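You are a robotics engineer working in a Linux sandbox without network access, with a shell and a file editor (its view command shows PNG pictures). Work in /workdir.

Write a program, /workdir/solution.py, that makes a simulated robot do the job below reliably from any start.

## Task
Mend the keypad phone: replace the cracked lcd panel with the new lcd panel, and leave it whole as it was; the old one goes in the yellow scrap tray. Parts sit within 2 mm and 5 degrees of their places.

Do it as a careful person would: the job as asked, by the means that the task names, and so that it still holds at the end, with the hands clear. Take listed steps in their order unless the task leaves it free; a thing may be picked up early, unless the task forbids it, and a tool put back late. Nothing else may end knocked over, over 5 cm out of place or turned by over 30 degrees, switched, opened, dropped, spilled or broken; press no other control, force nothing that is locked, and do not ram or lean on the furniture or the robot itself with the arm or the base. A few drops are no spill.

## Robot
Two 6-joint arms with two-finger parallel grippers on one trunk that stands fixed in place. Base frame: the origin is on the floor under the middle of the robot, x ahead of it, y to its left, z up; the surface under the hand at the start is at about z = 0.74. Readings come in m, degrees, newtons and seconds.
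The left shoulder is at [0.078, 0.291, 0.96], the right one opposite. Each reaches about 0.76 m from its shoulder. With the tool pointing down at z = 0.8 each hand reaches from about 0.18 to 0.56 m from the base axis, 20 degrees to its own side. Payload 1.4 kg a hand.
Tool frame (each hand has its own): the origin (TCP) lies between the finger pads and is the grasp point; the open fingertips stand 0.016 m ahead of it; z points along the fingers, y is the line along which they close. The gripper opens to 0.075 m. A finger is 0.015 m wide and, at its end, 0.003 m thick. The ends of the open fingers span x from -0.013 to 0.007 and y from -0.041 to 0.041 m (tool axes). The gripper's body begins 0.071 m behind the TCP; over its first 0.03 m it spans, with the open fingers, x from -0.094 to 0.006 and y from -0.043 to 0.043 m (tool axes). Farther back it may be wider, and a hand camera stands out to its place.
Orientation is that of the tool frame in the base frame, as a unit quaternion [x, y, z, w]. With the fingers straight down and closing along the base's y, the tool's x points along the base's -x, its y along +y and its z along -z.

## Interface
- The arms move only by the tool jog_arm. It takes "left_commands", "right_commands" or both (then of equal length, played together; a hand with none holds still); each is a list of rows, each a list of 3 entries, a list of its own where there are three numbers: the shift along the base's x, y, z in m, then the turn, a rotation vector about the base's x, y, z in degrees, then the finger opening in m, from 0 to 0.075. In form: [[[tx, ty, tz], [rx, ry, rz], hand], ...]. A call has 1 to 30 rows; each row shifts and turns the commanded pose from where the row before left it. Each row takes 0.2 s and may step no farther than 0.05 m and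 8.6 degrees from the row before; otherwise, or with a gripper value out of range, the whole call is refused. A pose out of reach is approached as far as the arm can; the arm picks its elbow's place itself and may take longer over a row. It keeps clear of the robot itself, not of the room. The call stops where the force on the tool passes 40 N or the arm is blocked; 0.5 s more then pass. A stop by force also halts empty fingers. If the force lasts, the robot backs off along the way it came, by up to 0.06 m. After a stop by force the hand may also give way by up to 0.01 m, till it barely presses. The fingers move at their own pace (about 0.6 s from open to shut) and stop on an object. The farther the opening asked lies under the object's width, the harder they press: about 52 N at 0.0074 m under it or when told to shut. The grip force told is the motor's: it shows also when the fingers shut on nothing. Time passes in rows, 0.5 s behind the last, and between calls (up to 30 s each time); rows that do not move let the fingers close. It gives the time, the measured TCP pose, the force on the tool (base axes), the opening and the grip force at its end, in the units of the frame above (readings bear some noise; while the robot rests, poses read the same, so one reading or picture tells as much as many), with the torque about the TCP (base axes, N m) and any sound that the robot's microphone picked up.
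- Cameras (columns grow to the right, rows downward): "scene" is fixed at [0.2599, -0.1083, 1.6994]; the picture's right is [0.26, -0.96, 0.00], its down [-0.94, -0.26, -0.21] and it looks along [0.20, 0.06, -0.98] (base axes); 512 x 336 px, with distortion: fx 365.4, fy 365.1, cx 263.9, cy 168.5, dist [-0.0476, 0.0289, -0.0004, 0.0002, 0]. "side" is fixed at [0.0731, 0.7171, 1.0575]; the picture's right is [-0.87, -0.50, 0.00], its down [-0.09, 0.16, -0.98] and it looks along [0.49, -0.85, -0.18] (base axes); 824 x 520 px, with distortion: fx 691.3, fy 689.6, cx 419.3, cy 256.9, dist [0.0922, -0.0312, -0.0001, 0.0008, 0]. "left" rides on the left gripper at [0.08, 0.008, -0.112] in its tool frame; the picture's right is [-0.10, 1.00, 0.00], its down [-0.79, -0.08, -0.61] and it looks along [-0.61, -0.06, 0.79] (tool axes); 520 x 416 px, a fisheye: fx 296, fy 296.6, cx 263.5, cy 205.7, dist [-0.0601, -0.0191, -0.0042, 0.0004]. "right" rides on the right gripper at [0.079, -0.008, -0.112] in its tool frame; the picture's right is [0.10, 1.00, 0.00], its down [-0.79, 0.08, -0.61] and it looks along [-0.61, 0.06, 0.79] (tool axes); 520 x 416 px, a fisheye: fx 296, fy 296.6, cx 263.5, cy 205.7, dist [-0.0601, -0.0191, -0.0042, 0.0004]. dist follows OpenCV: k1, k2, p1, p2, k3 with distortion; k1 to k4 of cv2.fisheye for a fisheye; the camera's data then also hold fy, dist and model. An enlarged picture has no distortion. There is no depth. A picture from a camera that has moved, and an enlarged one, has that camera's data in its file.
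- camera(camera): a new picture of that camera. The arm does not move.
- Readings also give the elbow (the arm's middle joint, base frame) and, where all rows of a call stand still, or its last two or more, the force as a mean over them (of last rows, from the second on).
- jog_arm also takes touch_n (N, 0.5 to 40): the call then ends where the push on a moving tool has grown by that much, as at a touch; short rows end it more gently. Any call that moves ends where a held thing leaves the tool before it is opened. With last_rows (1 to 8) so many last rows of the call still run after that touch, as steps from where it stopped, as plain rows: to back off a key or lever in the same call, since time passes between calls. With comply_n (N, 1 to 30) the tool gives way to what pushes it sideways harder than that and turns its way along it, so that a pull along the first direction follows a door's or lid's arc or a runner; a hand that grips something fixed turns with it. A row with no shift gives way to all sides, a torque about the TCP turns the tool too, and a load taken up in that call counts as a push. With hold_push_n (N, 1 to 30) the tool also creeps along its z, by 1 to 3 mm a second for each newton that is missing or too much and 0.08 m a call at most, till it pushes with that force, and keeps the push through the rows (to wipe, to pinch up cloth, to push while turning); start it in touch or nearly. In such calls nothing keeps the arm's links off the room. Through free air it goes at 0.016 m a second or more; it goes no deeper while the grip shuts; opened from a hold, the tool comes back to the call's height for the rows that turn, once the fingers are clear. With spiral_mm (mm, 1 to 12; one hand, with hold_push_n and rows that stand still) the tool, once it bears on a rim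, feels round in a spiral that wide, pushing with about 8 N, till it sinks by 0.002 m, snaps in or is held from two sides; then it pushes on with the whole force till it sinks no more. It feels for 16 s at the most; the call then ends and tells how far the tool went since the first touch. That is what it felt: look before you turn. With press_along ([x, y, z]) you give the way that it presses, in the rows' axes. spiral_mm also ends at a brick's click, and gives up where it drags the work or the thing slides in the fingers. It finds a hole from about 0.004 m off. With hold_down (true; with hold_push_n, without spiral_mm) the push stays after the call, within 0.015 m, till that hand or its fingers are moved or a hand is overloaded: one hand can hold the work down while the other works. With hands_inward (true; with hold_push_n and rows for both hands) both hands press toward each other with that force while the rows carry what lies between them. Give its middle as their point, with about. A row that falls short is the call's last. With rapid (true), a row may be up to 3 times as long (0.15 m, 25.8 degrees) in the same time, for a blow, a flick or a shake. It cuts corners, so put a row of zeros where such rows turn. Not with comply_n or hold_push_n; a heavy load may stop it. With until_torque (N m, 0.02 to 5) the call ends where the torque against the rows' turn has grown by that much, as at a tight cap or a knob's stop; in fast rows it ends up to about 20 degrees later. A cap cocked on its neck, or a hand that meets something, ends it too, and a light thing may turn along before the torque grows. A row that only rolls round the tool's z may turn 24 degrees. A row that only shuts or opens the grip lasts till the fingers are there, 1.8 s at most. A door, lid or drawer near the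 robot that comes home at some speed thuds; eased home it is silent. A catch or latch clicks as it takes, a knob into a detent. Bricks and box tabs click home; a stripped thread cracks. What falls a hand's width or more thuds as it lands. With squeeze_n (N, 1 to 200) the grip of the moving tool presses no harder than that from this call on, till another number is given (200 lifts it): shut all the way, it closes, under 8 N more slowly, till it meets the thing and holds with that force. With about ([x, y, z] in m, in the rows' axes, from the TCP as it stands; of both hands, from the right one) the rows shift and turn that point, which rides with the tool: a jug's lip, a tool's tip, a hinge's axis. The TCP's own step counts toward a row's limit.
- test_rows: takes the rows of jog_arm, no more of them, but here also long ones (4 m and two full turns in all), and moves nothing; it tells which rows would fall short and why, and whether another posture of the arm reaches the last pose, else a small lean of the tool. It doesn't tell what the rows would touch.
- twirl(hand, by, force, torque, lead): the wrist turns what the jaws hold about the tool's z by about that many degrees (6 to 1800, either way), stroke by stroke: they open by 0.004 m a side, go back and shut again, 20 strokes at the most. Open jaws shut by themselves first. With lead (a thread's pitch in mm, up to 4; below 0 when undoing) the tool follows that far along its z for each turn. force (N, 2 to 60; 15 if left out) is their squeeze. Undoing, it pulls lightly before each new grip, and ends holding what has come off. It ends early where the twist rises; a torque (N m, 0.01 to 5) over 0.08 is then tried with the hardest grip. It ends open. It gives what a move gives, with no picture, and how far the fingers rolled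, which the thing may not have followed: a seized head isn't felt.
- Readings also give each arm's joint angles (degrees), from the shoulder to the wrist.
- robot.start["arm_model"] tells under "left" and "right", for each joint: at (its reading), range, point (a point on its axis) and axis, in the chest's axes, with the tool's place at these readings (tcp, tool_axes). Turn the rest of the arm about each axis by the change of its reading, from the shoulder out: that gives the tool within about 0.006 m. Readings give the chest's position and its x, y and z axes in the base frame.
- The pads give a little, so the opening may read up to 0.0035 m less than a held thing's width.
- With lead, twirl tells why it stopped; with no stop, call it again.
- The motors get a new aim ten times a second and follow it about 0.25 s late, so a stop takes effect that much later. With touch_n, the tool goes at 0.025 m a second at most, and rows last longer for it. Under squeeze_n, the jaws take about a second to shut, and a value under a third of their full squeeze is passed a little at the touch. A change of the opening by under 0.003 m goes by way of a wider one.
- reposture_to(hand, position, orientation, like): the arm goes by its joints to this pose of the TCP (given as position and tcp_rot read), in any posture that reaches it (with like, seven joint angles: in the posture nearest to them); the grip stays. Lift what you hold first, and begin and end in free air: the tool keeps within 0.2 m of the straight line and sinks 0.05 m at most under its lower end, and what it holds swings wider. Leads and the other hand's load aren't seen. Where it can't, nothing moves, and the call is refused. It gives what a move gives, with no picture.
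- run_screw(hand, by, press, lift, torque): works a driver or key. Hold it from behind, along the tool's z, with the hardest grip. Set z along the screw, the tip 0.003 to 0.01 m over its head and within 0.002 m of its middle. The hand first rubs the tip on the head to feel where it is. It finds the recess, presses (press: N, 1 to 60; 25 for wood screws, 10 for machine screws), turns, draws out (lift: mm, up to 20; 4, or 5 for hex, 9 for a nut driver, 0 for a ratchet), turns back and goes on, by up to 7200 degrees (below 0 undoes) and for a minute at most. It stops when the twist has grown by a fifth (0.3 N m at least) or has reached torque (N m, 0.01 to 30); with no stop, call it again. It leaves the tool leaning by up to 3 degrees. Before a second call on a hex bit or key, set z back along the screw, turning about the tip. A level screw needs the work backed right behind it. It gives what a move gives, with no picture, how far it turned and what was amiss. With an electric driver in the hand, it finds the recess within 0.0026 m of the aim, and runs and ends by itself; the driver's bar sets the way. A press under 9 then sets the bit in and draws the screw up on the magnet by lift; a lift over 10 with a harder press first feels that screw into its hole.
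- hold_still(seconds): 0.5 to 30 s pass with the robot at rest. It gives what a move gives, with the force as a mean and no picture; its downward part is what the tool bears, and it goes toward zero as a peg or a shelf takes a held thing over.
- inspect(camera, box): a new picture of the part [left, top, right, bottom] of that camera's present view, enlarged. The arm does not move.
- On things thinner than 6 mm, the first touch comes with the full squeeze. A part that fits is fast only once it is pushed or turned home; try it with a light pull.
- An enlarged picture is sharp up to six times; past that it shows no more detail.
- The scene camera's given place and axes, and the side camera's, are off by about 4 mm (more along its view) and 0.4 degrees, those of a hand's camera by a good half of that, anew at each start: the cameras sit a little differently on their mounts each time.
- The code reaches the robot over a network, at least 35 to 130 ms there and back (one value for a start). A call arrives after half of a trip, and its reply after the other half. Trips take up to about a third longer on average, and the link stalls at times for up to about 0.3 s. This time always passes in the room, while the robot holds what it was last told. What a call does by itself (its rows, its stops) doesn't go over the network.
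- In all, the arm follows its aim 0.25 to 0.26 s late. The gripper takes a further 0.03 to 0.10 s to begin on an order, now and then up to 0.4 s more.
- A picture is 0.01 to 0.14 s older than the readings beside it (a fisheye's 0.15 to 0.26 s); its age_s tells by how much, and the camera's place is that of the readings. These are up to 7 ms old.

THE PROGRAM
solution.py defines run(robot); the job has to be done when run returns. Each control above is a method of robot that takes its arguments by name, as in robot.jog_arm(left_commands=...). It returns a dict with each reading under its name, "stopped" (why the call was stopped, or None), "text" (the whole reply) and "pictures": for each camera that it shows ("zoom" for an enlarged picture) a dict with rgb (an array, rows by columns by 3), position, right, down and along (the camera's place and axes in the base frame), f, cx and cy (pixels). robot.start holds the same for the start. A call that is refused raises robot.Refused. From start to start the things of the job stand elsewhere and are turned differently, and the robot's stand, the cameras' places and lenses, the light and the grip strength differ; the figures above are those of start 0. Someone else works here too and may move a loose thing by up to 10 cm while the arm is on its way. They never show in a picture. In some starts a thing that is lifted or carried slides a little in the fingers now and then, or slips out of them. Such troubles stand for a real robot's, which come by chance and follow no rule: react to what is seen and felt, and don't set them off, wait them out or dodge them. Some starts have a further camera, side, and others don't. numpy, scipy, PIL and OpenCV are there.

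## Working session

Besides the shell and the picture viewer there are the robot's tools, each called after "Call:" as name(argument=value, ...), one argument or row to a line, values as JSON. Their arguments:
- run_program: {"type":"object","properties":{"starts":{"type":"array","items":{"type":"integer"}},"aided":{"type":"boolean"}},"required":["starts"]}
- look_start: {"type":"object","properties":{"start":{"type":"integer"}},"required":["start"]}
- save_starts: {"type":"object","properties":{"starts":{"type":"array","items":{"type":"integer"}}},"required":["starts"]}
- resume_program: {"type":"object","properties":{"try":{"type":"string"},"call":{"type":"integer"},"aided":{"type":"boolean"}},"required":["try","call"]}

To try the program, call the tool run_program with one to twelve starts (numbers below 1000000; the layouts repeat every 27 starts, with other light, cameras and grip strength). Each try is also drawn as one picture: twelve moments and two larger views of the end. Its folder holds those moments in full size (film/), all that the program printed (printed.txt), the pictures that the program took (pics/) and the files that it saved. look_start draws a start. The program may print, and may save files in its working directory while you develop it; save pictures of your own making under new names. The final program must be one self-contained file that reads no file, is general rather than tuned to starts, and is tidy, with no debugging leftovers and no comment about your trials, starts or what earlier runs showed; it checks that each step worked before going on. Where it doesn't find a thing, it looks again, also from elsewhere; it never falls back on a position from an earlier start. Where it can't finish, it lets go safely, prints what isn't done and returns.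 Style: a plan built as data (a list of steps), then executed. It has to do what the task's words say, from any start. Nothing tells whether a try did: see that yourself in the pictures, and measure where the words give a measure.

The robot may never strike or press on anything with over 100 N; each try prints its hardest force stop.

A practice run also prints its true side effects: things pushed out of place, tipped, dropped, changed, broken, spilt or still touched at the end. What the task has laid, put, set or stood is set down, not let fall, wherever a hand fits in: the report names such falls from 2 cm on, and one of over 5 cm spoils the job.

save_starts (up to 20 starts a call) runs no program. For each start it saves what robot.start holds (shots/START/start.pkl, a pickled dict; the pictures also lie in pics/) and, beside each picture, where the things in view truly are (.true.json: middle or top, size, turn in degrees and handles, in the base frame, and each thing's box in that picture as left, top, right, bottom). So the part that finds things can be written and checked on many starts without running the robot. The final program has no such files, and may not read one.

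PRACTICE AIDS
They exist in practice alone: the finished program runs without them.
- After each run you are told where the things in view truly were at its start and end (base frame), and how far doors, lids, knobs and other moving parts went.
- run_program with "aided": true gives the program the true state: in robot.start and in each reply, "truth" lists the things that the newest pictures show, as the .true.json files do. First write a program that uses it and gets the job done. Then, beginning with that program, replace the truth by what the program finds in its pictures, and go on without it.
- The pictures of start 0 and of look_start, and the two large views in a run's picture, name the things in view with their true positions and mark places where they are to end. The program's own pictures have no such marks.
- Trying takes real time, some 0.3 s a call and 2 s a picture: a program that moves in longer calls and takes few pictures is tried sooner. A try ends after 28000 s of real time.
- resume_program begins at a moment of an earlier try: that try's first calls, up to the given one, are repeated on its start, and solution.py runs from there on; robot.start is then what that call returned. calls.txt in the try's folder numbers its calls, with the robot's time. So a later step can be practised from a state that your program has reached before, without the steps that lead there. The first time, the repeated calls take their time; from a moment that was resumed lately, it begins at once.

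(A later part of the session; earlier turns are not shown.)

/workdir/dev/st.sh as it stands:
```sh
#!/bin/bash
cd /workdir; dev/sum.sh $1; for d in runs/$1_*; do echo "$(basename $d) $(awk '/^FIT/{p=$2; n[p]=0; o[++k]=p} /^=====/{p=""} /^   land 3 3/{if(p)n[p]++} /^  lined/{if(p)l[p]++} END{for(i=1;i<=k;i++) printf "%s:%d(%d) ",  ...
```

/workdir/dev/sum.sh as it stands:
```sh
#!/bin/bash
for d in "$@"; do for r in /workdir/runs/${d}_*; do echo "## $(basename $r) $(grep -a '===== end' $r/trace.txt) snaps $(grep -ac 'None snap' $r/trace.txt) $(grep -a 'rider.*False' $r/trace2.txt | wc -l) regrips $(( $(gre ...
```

Call:
run_program(
  starts=[76,77,78,79,80,81,82,83,84,85,86,87],
)

```text
start 76: the program ran to its end; ended at 425 s after 313 calls; force stops 0; side effects: none; picture: runs/070_start76/film.png
truly, at the start (base frame, m): new lcd panel middle [0.534, -0.025, 0.742], turned -53.0 degrees; front housing middle [0.53, 0.142, 0.768], turned -90.0 degrees; rear housing middle [0.53, 0.142, 0.772], turned -90.0 degrees; red back cover middle [0.53, 0.142, 0.777], turned -90.0 degrees; scrap tray top [0.387, 0.174, 0.744], turned -116.0 degrees; yellow scrap tray middle [0.387, 0.174, 0.752], turned -116.0 degrees; purple cell middle [0.455, -0.183, 0.772], turned 98.0 degrees; purple cell middle [0.455, -0.233, 0.772], turned 145.0 degrees; purple cell middle [0.505, -0.183, 0.772], turned -90.0 degrees; purple cell middle [0.455, -0.283, 0.772], turned -168.0 degrees; purple cell middle [0.505, -0.233, 0.772], turned -43.0 degrees; purple cell middle [0.505, -0.283, 0.772], turned 4.0 degrees; purple cell middle [0.455, -0.333, 0.772], turned -121.0 degrees; purple cell middle [0.505, -0.333, 0.772], turned 51.0 degrees; blue control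 board middle [0.59, -0.258, 0.755], turned -92.0 degrees
truly, at the end (base frame, m): new lcd panel middle [0.53, 0.118, 0.767], turned -90.0 degrees; front housing middle [0.53, 0.142, 0.768], turned -90.0 degrees; rear housing middle [0.53, 0.142, 0.772], turned -90.0 degrees; red back cover middle [0.53, 0.142, 0.777], turned -90.0 degrees; cracked lcd panel middle [0.381, 0.176, 0.746], turned 158.0 degrees; scrap tray top [0.387, 0.174, 0.744], turned -116.0 degrees; purple cell middle [0.455, -0.333, 0.772], turned -121.0 degrees; purple cell middle [0.455, -0.283, 0.772], turned -168.0 degrees; power bank base middle [0.515, -0.453, 0.794], turned -90.0 degrees; purple cell middle [0.505, -0.333, 0.772], turned 51.0 degrees; purple cell middle [0.455, -0.233, 0.772], turned 145.0 degrees; purple cell middle [0.505, -0.283, 0.772], turned 4.0 degrees; yellow scrap tray middle [0.387, 0.174, 0.752], turned -116.0 degrees; purple cell middle [0.455, -0.183, 0.772], turned 98.0 degrees; purple cell middle [0.505, -0.233, 0.772], turned -43.0 degrees

start 77: the program ran to its end; ended at 372 s after 259 calls; force stops 0; side effects: none; picture: runs/070_start77/film.png
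truly, at the start (base frame, m): new lcd panel middle [0.391, 0.052, 0.742], turned -107.0 degrees; front housing middle [0.53, 0.142, 0.768], turned -90.0 degrees; rear housing middle [0.53, 0.142, 0.772], turned -90.0 degrees; red back cover middle [0.53, 0.142, 0.777], turned -90.0 degrees; scrap tray top [0.582, -0.082, 0.744], turned -71.0 degrees; purple cell middle [0.455, -0.183, 0.772], turned 98.0 degrees; purple cell middle [0.455, -0.233, 0.772], turned 145.0 degrees; purple cell middle [0.505, -0.183, 0.772], turned -90.0 degrees; purple cell middle [0.455, -0.283, 0.772], turned -168.0 degrees; purple cell middle [0.505, -0.233, 0.772], turned -43.0 degrees; purple cell middle [0.505, -0.283, 0.772], turned 4.0 degrees; yellow scrap tray middle [0.582, -0.082, 0.752], turned -71.0 degrees; purple cell middle [0.455, -0.333, 0.772], turned -121.0 degrees; purple cell middle [0.505, -0.333, 0.772], turned 51.0 degrees; blue control board middle [0.59, -0.258, 0.755], turned -92.0 degrees
truly, at the end (base frame, m): new lcd panel middle [0.53, 0.118, 0.767], turned -90.0 degrees; front housing middle [0.53, 0.142, 0.768], turned -90.0 degrees; rear housing middle [0.53, 0.142, 0.772], turned -90.0 degrees; red back cover middle [0.53, 0.142, 0.777], turned -90.0 degrees; cracked lcd panel middle [0.576, -0.089, 0.746], turned -157.0 degrees; scrap tray top [0.582, -0.082, 0.744], turned -71.0 degrees; purple cell middle [0.455, -0.333, 0.772], turned -121.0 degrees; purple cell middle [0.455, -0.283, 0.772], turned -168.0 degrees; power bank base middle [0.515, -0.453, 0.794], turned -90.0 degrees; purple cell middle [0.505, -0.333, 0.772], turned 51.0 degrees; purple cell middle [0.455, -0.233, 0.772], turned 145.0 degrees; purple cell middle [0.505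, -0.283, 0.772], turned 4.0 degrees; purple cell middle [0.455, -0.183, 0.772], turned 98.0 degrees; purple cell middle [0.505, -0.233, 0.772], turned -43.0 degrees

start 78: the program ran to its end; ended at 520 s after 383 calls; force stops 0; side effects: none; picture: runs/070_start78/film.png
truly, at the start (base frame, m): new lcd panel middle [0.441, -0.026, 0.742], turned -120.0 degrees; front housing middle [0.53, 0.042, 0.768], turned -90.0 degrees; rear housing middle [0.53, 0.042, 0.772], turned -90.0 degrees; red back cover middle [0.53, 0.042, 0.777], turned -90.0 degrees; scrap tray top [0.606, -0.141, 0.744], turned -113.0 degrees; purple cell middle [0.455, -0.283, 0.772], turned 98.0 degrees; purple cell middle [0.505, -0.283, 0.772], turned -90.0 degrees; purple cell middle [0.455, -0.333, 0.772], turned 145.0 degrees; purple cell middle [0.505, -0.333, 0.772], turned -43.0 degrees; purple cell middle [0.455, -0.383, 0.772], turned -168.0 degrees; yellow scrap tray middle [0.606, -0.141, 0.752], turned -113.0 degrees; purple cell middle [0.505, -0.383, 0.772], turned 4.0 degrees; purple cell middle [0.455, -0.433, 0.772], turned -121.0 degrees; purple cell middle [0.505, -0.433, 0.772], turned 51.0 degrees; blue control board middle [0.59, -0.358, 0.755], turned -92.0 degrees
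truly, at the end (base frame, m): new lcd panel middle [0.53, 0.018, 0.767], turned -90.0 degrees; front housing middle [0.53, 0.042, 0.768], turned -90.0 degrees; rear housing middle [0.53, 0.042, 0.772], turned -90.0 degrees; red back cover middle [0.53, 0.042, 0.777], turned -90.0 degrees; cracked lcd panel middle [0.6, -0.149, 0.746], turned -165.0 degrees; scrap tray top [0.606, -0.141, 0.744], turned -113.0 degrees; purple cell middle [0.455, -0.433, 0.772], turned -121.0 degrees; purple cell middle [0.455, -0.383, 0.772], turned -168.0 degrees; purple cell middle [0.455, -0.333, 0.772], turned 145.0 degrees; purple cell middle [0.505, -0.433, 0.772], turned 51.0 degrees; purple cell middle [0.455, -0.283, 0.772], turned 98.0 degrees; purple cell middle [0.505, -0.383, 0.772], turned 4.0 degrees; purple cell middle [0.505, -0.333, 0.772], turned -43.0 degrees; power bank base middle [0.515, -0.553, 0.794], turned -90.0 degrees; purple cell middle [0.505, -0.283, 0.772], turned -90.0 degrees
take off the cover: the cover lies badly for that grip
fit the new panel: the new panel does not go into its seat

start 79: the program ran to its end; ended at 459 s after 336 calls; force stops 0; side effects: none; picture: runs/070_start79/film.png
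truly, at the start (base frame, m): new lcd panel middle [0.437, -0.108, 0.742], turned -123.0 degrees; front housing middle [0.53, 0.042, 0.768], turned -90.0 degrees; rear housing middle [0.53, 0.042, 0.772], turned -90.0 degrees; red back cover middle [0.53, 0.042, 0.777], turned -90.0 degrees; scrap tray top [0.583, -0.141, 0.744], turned -76.0 degrees; purple cell middle [0.455, -0.283, 0.772], turned 98.0 degrees; purple cell middle [0.505, -0.283, 0.772], turned -90.0 degrees; purple cell middle [0.455, -0.333, 0.772], turned 145.0 degrees; yellow scrap tray middle [0.583, -0.141, 0.752], turned -76.0 degrees; purple cell middle [0.505, -0.333, 0.772], turned -43.0 degrees; purple cell middle [0.455, -0.383, 0.772], turned -168.0 degrees; purple cell middle [0.505, -0.383, 0.772], turned 4.0 degrees; purple cell middle [0.455, -0.433, 0.772], turned -121.0 degrees; purple cell middle [0.505, -0.433, 0.772], turned 51.0 degrees; blue control board middle [0.59, -0.358, 0.755], turned -92.0 degrees
truly, at the end (base frame, m): new lcd panel middle [0.53, 0.018, 0.767], turned -90.0 degrees; front housing middle [0.53, 0.042, 0.768], turned -90.0 degrees; rear housing middle [0.53, 0.042, 0.772], turned -90.0 degrees; red back cover middle [0.53, 0.042, 0.777], turned -90.0 degrees; cracked lcd panel middle [0.578, -0.145, 0.746], turned -163.0 degrees; scrap tray top [0.583, -0.141, 0.744], turned -76.0 degrees; purple cell middle [0.455, -0.433, 0.772], turned -121.0 degrees; purple cell middle [0.455, -0.383, 0.772], turned -168.0 degrees; purple cell middle [0.455, -0.333, 0.772], turned 145.0 degrees; purple cell middle [0.505, -0.433, 0.772], turned 51.0 degrees; purple cell middle [0.455, -0.283, 0.772], turned 98.0 degrees; purple cell middle [0.505, -0.383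, 0.772], turned 4.0 degrees; purple cell middle [0.505, -0.333, 0.772], turned -43.0 degrees; power bank base middle [0.515, -0.553, 0.794], turned -90.0 degrees; purple cell middle [0.505, -0.283, 0.772], turned -90.0 degrees

start 80: the program ran to its end; ended at 460 s after 339 calls; force stops 0; side effects: none; picture: runs/070_start80/film.png
truly, at the start (base frame, m): new lcd panel middle [0.503, -0.207, 0.742], turned -66.0 degrees; front housing middle [0.53, 0.042, 0.768], turned -90.0 degrees; rear housing middle [0.53, 0.042, 0.772], turned -90.0 degrees; red back cover middle [0.53, 0.042, 0.777], turned -90.0 degrees; scrap tray top [0.614, -0.092, 0.744], turned -94.0 degrees; purple cell middle [0.455, -0.283, 0.772], turned 98.0 degrees; purple cell middle [0.455, -0.333, 0.772], turned 145.0 degrees; purple cell middle [0.505, -0.283, 0.772], turned -90.0 degrees; purple cell middle [0.505, -0.333, 0.772], turned -43.0 degrees; purple cell middle [0.455, -0.383, 0.772], turned -168.0 degrees; purple cell middle [0.505, -0.383, 0.772], turned 4.0 degrees; yellow scrap tray middle [0.614, -0.092, 0.752], turned -94.0 degrees; purple cell middle [0.455, -0.433, 0.772], turned -121.0 degrees; purple cell middle [0.505, -0.433, 0.772], turned 51.0 degrees; blue control board middle [0.59, -0.358, 0.755], turned -92.0 degrees
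truly, at the end (base frame, m): new lcd panel middle [0.53, 0.019, 0.767], turned -90.0 degrees; front housing middle [0.53, 0.042, 0.768], turned -90.0 degrees; rear housing middle [0.53, 0.042, 0.772], turned -90.0 degrees; red back cover middle [0.53, 0.042, 0.777], turned -90.0 degrees; cracked lcd panel middle [0.611, -0.098, 0.746], turned -159.0 degrees; scrap tray top [0.614, -0.092, 0.744], turned -94.0 degrees; purple cell middle [0.455, -0.433, 0.772], turned -121.0 degrees; purple cell middle [0.455, -0.383, 0.772], turned -168.0 degrees; purple cell middle [0.455, -0.333, 0.772], turned 145.0 degrees; purple cell middle [0.505, -0.433, 0.772], turned 51.0 degrees; purple cell middle [0.505, -0.383, 0.772], turned 4.0 degrees; purple cell middle [0.455, -0.283, 0.772], turned 98.0 degrees; purple cell middle [0.505, -0.333, 0.772], turned -43.0 degrees; power bank base middle [0.515, -0.553, 0.794], turned -90.0 degrees; purple cell middle [0.505, -0.283, 0.772], turned -90.0 degrees

start 81: the program ran to its end; ended at 500 s after 359 calls; force stops 0; side effects: none; picture: runs/070_start81/film.png
truly, at the start (base frame, m): new lcd panel middle [0.549, -0.059, 0.742], turned -57.0 degrees; front housing middle [0.53, 0.092, 0.768], turned -90.0 degrees; rear housing middle [0.53, 0.092, 0.772], turned -90.0 degrees; red back cover middle [0.53, 0.092, 0.777], turned -90.0 degrees; scrap tray top [0.396, 0.026, 0.744], turned 2.0 degrees; yellow scrap tray middle [0.396, 0.026, 0.752], turned 2.0 degrees; purple cell middle [0.455, -0.233, 0.772], turned 98.0 degrees; purple cell middle [0.455, -0.283, 0.772], turned 145.0 degrees; purple cell middle [0.505, -0.233, 0.772], turned -90.0 degrees; purple cell middle [0.505,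 -0.283, 0.772], turned -43.0 degrees; purple cell middle [0.455, -0.333, 0.772], turned -168.0 degrees; purple cell middle [0.505, -0.333, 0.772], turned 4.0 degrees; purple cell middle [0.455, -0.383, 0.772], turned -121.0 degrees; purple cell middle [0.505, -0.383, 0.772], turned 51.0 degrees
truly, at the end (base frame, m): new lcd panel middle [0.53, 0.068, 0.767], turned -90.0 degrees; front housing middle [0.53, 0.092, 0.768], turned -90.0 degrees; rear housing middle [0.53, 0.092, 0.772], turned -90.0 degrees; red back cover middle [0.53, 0.092, 0.777], turned -90.0 degrees; cracked lcd panel middle [0.386, 0.03, 0.746], turned 140.0 degrees; scrap tray top [0.395, 0.025, 0.744], turned 2.0 degrees; purple cell middle [0.455, -0.383, 0.772], turned -121.0 degrees; purple cell middle [0.455, -0.333, 0.772], turned -168.0 degrees; purple cell middle [0.455, -0.283, 0.772], turned 145.0 degrees; purple cell middle [0.505, -0.383, 0.772], turned 51.0 degrees; purple cell middle [0.505, -0.333, 0.772], turned 4.0 degrees; power bank base middle [0.515, -0.503, 0.794], turned -90.0 degrees; purple cell middle [0.455, -0.233, 0.772], turned 98.0 degrees; purple cell middle [0.505, -0.283, 0.772], turned -43.0 degrees; purple cell middle [0.505, -0.233, 0.772], turned -90.0 degrees
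take off the rear housing: the left arm was stopped: stopped in row 16 (left hand): the held thing left the tool; the commanded pose is now the measured one
snap the cover on: the left arm was stopped: stopped in row 9 (left hand): the held thing left the tool; the commanded pose is now the measured one

start 82: the program ran to its end; ended at 424 s after 298 calls; force stops 0; side effects: none; picture: runs/070_start82/film.png
truly, at the start (base frame, m): new lcd panel middle [0.468, -0.131, 0.75], turned -103.0 degrees; front housing middle [0.53, 0.042, 0.768], turned -90.0 degrees; rear housing middle [0.53, 0.042, 0.772], turned -90.0 degrees; red back cover middle [0.53, 0.042, 0.777], turned -90.0 degrees; scrap tray top [0.592, -0.108, 0.744], turned 59.0 degrees; purple cell middle [0.455, -0.283, 0.772], turned 98.0 degrees; purple cell middle [0.455, -0.333, 0.772], turned 145.0 degrees; purple cell middle [0.505, -0.283, 0.772], turned -90.0 degrees; purple cell middle [0.505, -0.333, 0.772], turned -43.0 degrees; purple cell middle [0.455, -0.383, 0.772], turned -168.0 degrees; purple cell middle [0.505, -0.383, 0.772], turned 4.0 degrees; yellow scrap tray middle [0.592, -0.108, 0.752], turned 59.0 degrees; purple cell middle [0.455, -0.433, 0.772], turned -121.0 degrees; purple cell middle [0.505, -0.433, 0.772], turned 51.0 degrees; blue control board middle [0.59, -0.358, 0.755], turned -92.0 degrees
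truly, at the end (base frame, m): new lcd panel middle [0.53, 0.018, 0.767], turned -90.0 degrees; front housing middle [0.53, 0.042, 0.768], turned -90.0 degrees; rear housing middle [0.53, 0.042, 0.772], turned -90.0 degrees; red back cover middle [0.53, 0.042, 0.777], turned -90.0 degrees; cracked lcd panel middle [0.59, -0.113, 0.746], turned -160.0 degrees; scrap tray top [0.592, -0.108, 0.744], turned 59.0 degrees; purple cell middle [0.455, -0.433, 0.772], turned -121.0 degrees; purple cell middle [0.455, -0.383, 0.772], turned -168.0 degrees; purple cell middle [0.455, -0.333, 0.772], turned 145.0 degrees; purple cell middle [0.505, -0.433, 0.772], turned 51.0 degrees; purple cell middle [0.455, -0.283, 0.772], turned 98.0 degrees; purple cell middle [0.505, -0.383, 0.772], turned 4.0 degrees; purple cell middle [0.505, -0.333, 0.772], turned -43.0 degrees; power bank base middle [0.515, -0.553, 0.794], turned -90.0 degrees; purple cell middle [0.505, -0.283, 0.772], turned -90.0 degrees

start 83: the program ran to its end; ended at 472 s after 346 calls; force stops 0; side effects: none; picture: runs/070_start83/film.png
truly, at the start (base frame, m): new lcd panel middle [0.456, -0.069, 0.742], turned -82.0 degrees; front housing middle [0.53, 0.142, 0.768], turned -90.0 degrees; rear housing middle [0.53, 0.142, 0.772], turned -90.0 degrees; red back cover middle [0.53, 0.142, 0.777], turned -90.0 degrees; scrap tray top [0.584, -0.059, 0.744], turned -77.0 degrees; purple cell middle [0.455, -0.183, 0.772], turned 98.0 degrees; purple cell middle [0.455, -0.233, 0.772], turned 145.0 degrees; purple cell middle [0.505, -0.183, 0.772], turned -90.0 degrees; purple cell middle [0.455, -0.283, 0.772], turned -168.0 degrees; purple cell middle [0.505, -0.233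, 0.772], turned -43.0 degrees; yellow scrap tray middle [0.584, -0.059, 0.752], turned -77.0 degrees; purple cell middle [0.505, -0.283, 0.772], turned 4.0 degrees; purple cell middle [0.455, -0.333, 0.772], turned -121.0 degrees; purple cell middle [0.505, -0.333, 0.772], turned 51.0 degrees; blue control board middle [0.59, -0.258, 0.755], turned -92.0 degrees
truly, at the end (base frame, m): new lcd panel middle [0.53, 0.118, 0.767], turned -90.0 degrees; front housing middle [0.53, 0.142, 0.768], turned -90.0 degrees; rear housing middle [0.53, 0.142, 0.772], turned -90.0 degrees; red back cover middle [0.53, 0.142, 0.777], turned -90.0 degrees; cracked lcd panel middle [0.577, -0.064, 0.746], turned -155.0 degrees; scrap tray top [0.584, -0.059, 0.744], turned -77.0 degrees; purple cell middle [0.455, -0.333, 0.772], turned -121.0 degrees; purple cell middle [0.455, -0.283, 0.772], turned -168.0 degrees; power bank base middle [0.515, -0.453, 0.794], turned -90.0 degrees; purple cell middle [0.505, -0.333, 0.772], turned 51.0 degrees; purple cell middle [0.455, -0.233, 0.772], turned 145.0 degrees; purple cell middle [0.505, -0.283, 0.772], turned 4.0 degrees; purple cell middle [0.455, -0.183, 0.772], turned 98.0 degrees; purple cell middle [0.505, -0.233, 0.772], turned -43.0 degrees
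snap the rear housing on: the left arm was stopped: stopped in row 16 (left hand): the held thing left the tool; the commanded pose is now the measured one

start 84: the program ran to its end; ended at 416 s after 293 calls; force stops 0; side effects: none; picture: runs/070_start84/film.png
truly, at the start (base frame, m): new lcd panel middle [0.536, -0.062, 0.742], turned -72.0 degrees; front housing middle [0.53, 0.092, 0.768], turned -90.0 degrees; rear housing middle [0.53, 0.092, 0.772], turned -90.0 degrees; red back cover middle [0.53, 0.092, 0.777], turned -90.0 degrees; scrap tray top [0.661, -0.038, 0.744], turned -92.0 degrees; purple cell middle [0.455, -0.233, 0.772], turned 98.0 degrees; purple cell middle [0.455, -0.283, 0.772], turned 145.0 degrees; purple cell middle [0.505, -0.233, 0.772], turned -90.0 degrees; purple cell middle [0.505, -0.283, 0.772], turned -43.0 degrees; purple cell middle [0.455, -0.333, 0.772], turned -168.0 degrees; purple cell middle [0.505, -0.333, 0.772], turned 4.0 degrees; purple cell middle [0.455, -0.383, 0.772], turned -121.0 degrees
truly, at the end (base frame, m): new lcd panel middle [0.53, 0.068, 0.767], turned -90.0 degrees; front housing middle [0.53, 0.092, 0.768], turned -90.0 degrees; rear housing middle [0.53, 0.092, 0.772], turned -90.0 degrees; red back cover middle [0.53, 0.092, 0.777], turned -90.0 degrees; cracked lcd panel middle [0.658, -0.044, 0.746], turned 113.0 degrees; scrap tray top [0.661, -0.038, 0.744], turned -92.0 degrees; purple cell middle [0.455, -0.383, 0.772], turned -121.0 degrees; purple cell middle [0.455, -0.333, 0.772], turned -168.0 degrees; purple cell middle [0.455, -0.283, 0.772], turned 145.0 degrees; purple cell middle [0.505, -0.383, 0.772], turned 51.0 degrees; power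 bank base middle [0.515, -0.503, 0.794], turned -90.0 degrees; purple cell middle [0.505, -0.333, 0.772], turned 4.0 degrees; purple cell middle [0.455, -0.233, 0.772], turned 98.0 degrees; purple cell middle [0.505, -0.283, 0.772], turned -43.0 degrees; purple cell middle [0.505, -0.233, 0.772], turned -90.0 degrees

start 85: the program ran to its end; ended at 274 s after 239 calls; force stops 1, the hardest at 40 N; side effects: none; picture: runs/070_start85/film.png
truly, at the start (base frame, m): new lcd panel middle [0.48, -0.13, 0.742], turned -124.0 degrees; front housing middle [0.53, 0.092, 0.768], turned -90.0 degrees; rear housing middle [0.53, 0.092, 0.772], turned -90.0 degrees; red back cover middle [0.53, 0.092, 0.777], turned -90.0 degrees; scrap tray top [0.606, -0.06, 0.744], turned -74.0 degrees; purple cell middle [0.455, -0.233, 0.772], turned 98.0 degrees; purple cell middle [0.455, -0.283, 0.772], turned 145.0 degrees; purple cell middle [0.505, -0.233, 0.772], turned -90.0 degrees; purple cell middle [0.505, -0.283, 0.772], turned -43.0 degrees; purple cell middle [0.455, -0.333, 0.772], turned -168.0 degrees; purple cell middle [0.505, -0.333, 0.772], turned 4.0 degrees; yellow scrap tray middle [0.606, -0.06, 0.752], turned -74.0 degrees; purple cell middle [0.455, -0.383, 0.772], turned -121.0 degrees; purple cell middle [0.505, -0.383, 0.772], turned 51.0 degrees
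truly, at the end (base frame, m): new lcd panel middle [0.48, -0.13, 0.742], turned -124.0 degrees; green main board middle [0.53, 0.092, 0.771], turned -90.0 degrees; tiny loudspeaker middle [0.531, 0.054, 0.772], turned -90.0 degrees; camera module middle [0.531, 0.073, 0.773], turned -90.0 degrees; white flat battery middle [0.488, 0.12, 0.759], turned -75.0 degrees; front housing middle [0.53, 0.092, 0.768], turned -90.0 degrees; rear housing middle [0.497, 0.095, 0.761], turned -94.0 degrees; red back cover middle [0.305, 0.191, 0.743], turned -90.0 degrees; scrap tray top [0.606, -0.06, 0.744], turned -74.0 degrees; yellow scrap tray middle [0.606, -0.06, 0.752], turned -74.0 degrees; leaflet middle [0.806, 0.015, 0.873], turned -92.0 degrees; purple cell middle [0.505, -0.233, 0.772], turned -90.0 degrees; purple cell middle [0.455, -0.383, 0.772], turned -121.0 degrees; purple cell middle [0.455, -0.233, 0.772], turned 98.0 degrees; purple cell middle [0.455, -0.333, 0.772], turned -168.0 degrees; purple cell middle [0.455, -0.283, 0.772], turned 145.0 degrees
take off the rear housing: the left arm was stopped: stopped in row 12 (left hand): the held thing left the tool; the commanded pose is now the measured one
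take off the rear housing: the left arm was stopped: stopped in row 2 (left hand): the force on the tool passed its limit at 40 N (the readings are from after the stop); the commanded pose is now the measured one
take off the rear housing: the rear housing is not where it was
take off the rear housing: the left hand's camera does not make out the holder
take off the rear housing: the rear housing is not where it was
take off the rear housing: the rear housing is not where it was
take off the rear housing: the rear housing is not where it was
not done: take off the rear housing

start 86: the program ran to its end; ended at 412 s after 295 calls; force stops 0; side effects: none; picture: runs/070_start86/film.png
truly, at the start (base frame, m): new lcd panel middle [0.448, -0.032, 0.747], turned -66.0 degrees; front housing middle [0.53, 0.142, 0.768], turned -90.0 degrees; rear housing middle [0.53, 0.142, 0.772], turned -90.0 degrees; red back cover middle [0.53, 0.142, 0.777], turned -90.0 degrees; scrap tray top [0.592, -0.082, 0.744], turned -121.0 degrees; purple cell middle [0.455, -0.183, 0.772], turned 98.0 degrees; purple cell middle [0.455, -0.233, 0.772], turned 145.0 degrees; purple cell middle [0.505, -0.183, 0.772], turned -90.0 degrees; purple cell middle [0.505, -0.233, 0.772], turned -43.0 degrees; purple cell middle [0.455, -0.283, 0.772], turned -168.0 degrees; purple cell middle [0.505, -0.283, 0.772], turned 4.0 degrees; yellow scrap tray middle [0.592, -0.082, 0.752], turned -121.0 degrees; purple cell middle [0.455, -0.333, 0.772], turned -121.0 degrees; purple cell middle [0.505, -0.333, 0.772], turned 51.0 degrees
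truly, at the end (base frame, m): new lcd panel middle [0.53, 0.119, 0.767], turned -90.0 degrees; front housing middle [0.53, 0.142, 0.768], turned -90.0 degrees; rear housing middle [0.53, 0.142, 0.772], turned -90.0 degrees; red back cover middle [0.53, 0.142, 0.777], turned -90.0 degrees; cracked lcd panel middle [0.582, -0.091, 0.746], turned -157.0 degrees; scrap tray top [0.591, -0.083, 0.744], turned -121.0 degrees; purple cell middle [0.455, -0.333, 0.772], turned -121.0 degrees; purple cell middle [0.455, -0.283, 0.772], turned -168.0 degrees; power bank base middle [0.515, -0.453, 0.794], turned -90.0 degrees; purple cell middle [0.505, -0.333, 0.772], turned 51.0 degrees; purple cell middle [0.455, -0.233, 0.772], turned 145.0 degrees; purple cell middle [0.505, -0.283, 0.772], turned 4.0 degrees; purple cell middle [0.455, -0.183, 0.772], turned 98.0 degrees; purple cell middle [0.505, -0.233, 0.772], turned -43.0 degrees

start 87: the program ran to its end; ended at 554 s after 418 calls; force stops 0; side effects: none; picture: runs/070_start87/film.png
truly, at the start (base frame, m): new lcd panel middle [0.605, -0.087, 0.742], turned -107.0 degrees; front housing middle [0.53, 0.142, 0.768], turned -90.0 degrees; rear housing middle [0.53, 0.142, 0.772], turned -90.0 degrees; red back cover middle [0.53, 0.142, 0.777], turned -90.0 degrees; scrap tray top [0.641, 0.025, 0.744], turned -21.0 degrees; purple cell middle [0.455, -0.183, 0.772], turned 98.0 degrees; purple cell middle [0.455, -0.233, 0.772], turned 145.0 degrees; purple cell middle [0.505, -0.183, 0.772], turned -90.0 degrees; purple cell middle [0.455, -0.283, 0.772], turned -168.0 degrees; purple cell middle [0.505, -0.233, 0.772], turned -43.0 degrees; purple cell middle [0.505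, -0.283, 0.772], turned 4.0 degrees; purple cell middle [0.455, -0.333, 0.772], turned -121.0 degrees; yellow scrap tray middle [0.641, 0.025, 0.752], turned -21.0 degrees; purple cell middle [0.505, -0.333, 0.772], turned 51.0 degrees; blue control board middle [0.59, -0.258, 0.755], turned -92.0 degrees
truly, at the end (base frame, m): new lcd panel middle [0.53, 0.119, 0.767], turned -90.0 degrees; green main board middle [0.53, 0.142, 0.771], turned -90.0 degrees; white flat battery middle [0.53, 0.162, 0.775], turned -90.0 degrees; front housing middle [0.53, 0.142, 0.768], turned -90.0 degrees; rear housing middle [0.53, 0.142, 0.772], turned -90.0 degrees; red back cover middle [0.279, 0.219, 0.764], turned -90.0 degrees; cracked lcd panel middle [0.635, 0.028, 0.746], turned -116.0 degrees; scrap tray top [0.641, 0.025, 0.744], turned -21.0 degrees; purple cell middle [0.455, -0.333, 0.772], turned -121.0 degrees; purple cell middle [0.455, -0.283, 0.772], turned -168.0 degrees; power bank base middle [0.515, -0.453, 0.794], turned -90.0 degrees; purple cell middle [0.505, -0.333, 0.772], turned 51.0 degrees; purple cell middle [0.455, -0.233, 0.772], turned 145.0 degrees; purple cell middle [0.505, -0.283, 0.772], turned 4.0 degrees; purple cell middle [0.455, -0.183, 0.772], turned 98.0 degrees; purple cell middle [0.505, -0.233, 0.772], turned -43.0 degrees
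fit the new panel: the new panel is not where it was
snap the cover on: the cover is not where it was
snap the cover on: did not find the cover
```

```bash
cd /workdir; dev/st.sh 070
```

```text
## 070_start76 ===== end n 313 snaps 2 0 regrips 0
## 070_start77 ===== end n 259 snaps 3 0 regrips 0
## 070_start78 ===== end n 383 snaps 2 0 regrips -1
TROUBLE take off the cover the cover lies badly for that grip n 17
TROUBLE fit the new panel the new panel does not go into its seat n 247
## 070_start79 ===== end n 336 snaps 2 0 regrips 0
## 070_start80 ===== end n 339 snaps 2 0 regrips 1
## 070_start81 ===== end n 359 snaps 2 0 regrips 0
TROUBLE take off the rear housing the left arm was stopped: stopped in row 16 (left hand): the held thing left the tool; the commanded pose is now the measured one n 56
TROUBLE snap the cover on the left arm was stopped: stopped in row 9 (left hand): the held thing left the tool; the commanded pose is now the measured one n 296
## 070_start82 ===== end n 298 snaps 2 0 regrips 0
## 070_start83 ===== end n 346 snaps 2 0 regrips 1
TROUBLE snap the rear housing on the left arm was stopped: stopped in row 16 (left hand): the held thing left the tool; the commanded pose is now the measured one n 261
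## 070_start84 ===== end n 293 snaps 2 0 regrips 0
## 070_start85  snaps 0 0 regrips -1
TROUBLE take off the rear housing the left arm was stopped: stopped in row 12 (left hand): the held thing left the tool; the commanded pose is now the measured one n 64
TROUBLE take off the rear housing the left arm was stopped: stopped in row 2 (left hand): the force on the tool passed its limit at 40 N (the readings are from after the 
TROUBLE take off the rear housing the rear housing is not where it was n 130
TROUBLE take off the rear housing the left hand's camera does not make out the holder n 161
TROUBLE take off the rear housing the rear housing is not where it was n 168
TROUBLE take off the rear housing the rear housing is not where it was n 215
TROUBLE take off the rear housing the rear housing is not where it was n 239
GAVE UP
## 070_start86 ===== end n 295 snaps 2 0 regrips 0
## 070_start87 ===== end n 418 snaps 1 0 regrips -2
TROUBLE fit the new panel the new panel is not where it was n 161
TROUBLE snap the cover on the cover is not where it was n 335
TROUBLE snap the cover on did not find the cover n 409
070_start76 new:1(1) board:3(5) rear:1(4) cover:1(1)  pop;pop;snap;snap;
070_start77 new:1(1) board:1(2) rear:1(1) cover:1(1)  pop;pop;snap;snap;pop;snap;
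070_start78 new:1(8) new:1(8) board:1(1) rear:1(1) cover:1(1)  pop;pop;snap;snap;
070_start79 new:1(3) board:1(2) rear:1(5) cover:1(2)  pop;pop;snap;snap;
070_start80 new:1(2) board:2(3) rear:1(1) cover:1(2)  pop;pop;snap;snap;
070_start81 new:1(1) board:1(3) rear:1(3) cover:1(5) cover:1(5)  pop;pop;snap;snap;
070_start82 new:1(3) board:1(2) rear:1(2) cover:1(1)  pop;pop;snap;snap;
070_start83 new:1(2) board:1(1) rear:1(3) rear:1(3) cover:1(1)  pop;pop;snap;snap;
070_start84 new:1(2) board:1(1) rear:1(1) cover:1(2)  pop;pop;snap;snap;
070_start85  pop;pop;
070_start86 new:1(3) board:1(1) rear:1(1) cover:1(1)  pop;pop;snap;snap;
070_start87 new:1(1) board:2(6) rear:1(1)  pop;pop;snap;
```

```bash
cd /workdir; sed -n '/snap the cover on n/,$p' runs/070_start87/trace.txt | cut -c1-190 | head -90
```

```text
===== snap the cover on n 325
direct 2.0 left (270, 0)
PICK cover left (270, 0) n 325
  see cover 0.92 99 moved [-0.23  0.85 -0.39  0.15  0.07  0.27] at [304.78 215.83 738.94] tilt 0.86 seat 
  see cover 0.9 88 moved [-0.18 -1.14  0.33 -0.31 -0.10 -0.34] at [304.60 214.69 739.27] tilt 0.62 seat 
   land 8 8 z 739.48 ahead [ 0.01  1.68  0.89 -1.31  0.30 -0.01] lag 1.15 push 0.87 F [-1.3, 2.2, 7.5]
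  poor 0.3 [307.20 212.53 740.65]
  wide 0.37 39 [306.34 214.53 736.70]
  see cover 0.37 39 moved [  1.74  -0.16  -2.57   1.51 -13.91  -0.95] at [306.34 214.53 736.70] tilt 13.45 seat 
TROUBLE snap the cover on the cover is not where it was n 335
search cover 0.51 [ 214.00 -236.00  740.00] 7.5
  outline 0.0 [ 214.00 -236.00  740.00] 7.5 0.0
search cover 0.47 [276.00 222.00 740.00] -165.0
  outline 0.29 [291.04 212.90 745.60] -177.03 21.56
search cover 0.43 [224.00 164.00 740.00] 15.0
  outline 0.0 [224.00 164.00 740.00] 15.0 0.0
search cover 0.43 [224.00 166.00 740.00] 15.0
  outline 0.0 [224.00 166.00 740.00] 15.0 0.0
search cover 0.43 [224.00 168.00 740.00] 15.0
  outline 0.0 [224.00 168.00 740.00] 15.0 0.0
search cover 0.54 [588.00 -58.00 740.00] 52.5
  outline 0.25 [602.58 -49.61 740.15] 45.18 0.33
search cover 0.54 [668.00 138.00 740.00] 75.0
  outline 0.0 [668.00 138.00 740.00] 75.0 0.0
search cover 0.52 [346.00 100.00 740.00] 135.0
  outline 0.03 [358.05  75.98 741.87] 110.33 2.92
search cover 0.43 [202.00 224.00 740.00] 15.0
  outline 0.0 [202.00 224.00 740.00] 15.0 0.0
search cover 0.43 [202.00 226.00 740.00] 15.0
  outline 0.0 [202.00 226.00 740.00] 15.0 0.0
search cover 0.43 [202.00 228.00 740.00] 15.0
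  outline 0.0 [202.00 228.00 740.00] 15.0 0.0
search cover 0.54 [ 398.00 -148.00  740.00] 37.5
  outline 0.0 [ 398.00 -148.00  740.00] 37.5 0.0
search cover 0.52 [290.00 134.00 740.00] 135.0
  outline 0.14 [286.34 132.10 739.41] 165.07 1.31
search cover 0.52 [286.00 130.00 740.00] 135.0
  outline 0.11 [283.55 122.09 739.60] 165.13 1.17
search cover 0.5 [292.00 206.00 740.00] -15.0
  outline 0.42 [280.97 212.41 735.53] -3.21 7.11
search cover 0.49 [246.00 246.00 740.00] 90.0
  outline 0.39 [235.30 254.49 765.67] 83.58 18.51
search cover 0.43 [204.00 254.00 740.00] 157.5
  outline 0.06 [227.70 234.11 741.11] 152.19 2.28
search cover 0.69 [292.00 206.00 740.00] -15.0
  outline 0.44 [282.98 211.92 730.61] -2.69 8.95
search cover 0.54 [480.00 116.00 740.00] 67.5
  outline 0.0 [480.00 116.00 740.00] 67.5 0.0
search cover 0.52 [246.00 332.00 740.00] 172.5
  outline 0.06 [272.48 314.69 741.24] 149.1 2.69
search cover 0.43 [218.00 160.00 740.00] 15.0
  outline 0.0 [218.00 160.00 740.00] 15.0 0.0
search cover 0.43 [218.00 162.00 740.00] 15.0
  outline 0.0 [218.00 162.00 740.00] 15.0 0.0
search cover 0.43 [218.00 164.00 740.00] 15.0
  outline 0.0 [218.00 164.00 740.00] 15.0 0.0
search cover 0.52 [686.00 174.00 740.00] 45.0
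  outline 0.19 [698.96 200.28 744.52] 54.68 7.44
search cover 0.52 [394.00 202.00 740.00] -30.0
  outline 0.08 [408.71 217.26 739.99] -53.64 0.15
search cover 0.52 [446.00 -42.00 740.00] 45.0
  outline 0.49 [454.22 -25.79 752.60] 47.03 31.92
search cover 0.43 [206.00 172.00 740.00] 15.0
  outline 0.0 [206.00 172.00 740.00] 15.0 0.0
search cover 0.43 [206.00 174.00 740.00] 15.0
  outline 0.0 [206.00 174.00 740.00] 15.0 0.0
search cover 0.43 [206.00 176.00 740.00] 15.0
  outline 0.0 [206.00 176.00 740.00] 15.0 0.0
search cover 0.53 [ 664.00 -122.00  740.00] 105.0
  outline 0.0 [ 664.00 -122.00  740.00] 105.0 0.0
search cover 0.52 [ 342.00 -100.00  740.00] 45.0
  outline 0.01 [338.86 -85.99 740.07] 64.97 0.01
search cover 0.52 [ 420.00 -240.00  740.00] 15.0
  outline 0.6 [ 411.95 -257.92  734.72] 2.5 6.05
search cover 0.43 [264.00 280.00 740.00] 37.5
  outline 0.54 [293.34 288.50 727.89] 1.57 26.19
search cover 0.43 [316.00 270.00 740.00] -60.0
  outline 0.49 [316.94 234.35 759.53] -93.16 22.51
search cover 0.43 [346.00 318.00 740.00] 15.0
  outline 0.19 [334.31 316.66 739.79] 31.92 3.3
search cover 0.54 [418.00 132.00 740.00] 142.5
  outline 0.0 [418.00 132.00 740.00] 142.5 0.0
search cover 0.53 [540.00  -2.00 740.00] -60.0
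  outline 0.0 [540.00  -2.00 740.00] -60.0 0.0
search cover 0.52 [ 284.00 -138.00  740.00] 45.0
  outline 0.11 [ 269.50 -143.17  743.24] 79.24 4.12
search cover 0.43 [226.00 144.00 740.00] 15.0
  outline 0.37 [234.32 170.19 733.25] 0.26 7.38
search cover 0.43 [226.00 146.00 740.00] 15.0
  outline 0.37 [234.85 178.63 731.54] 0.88 2.91
```

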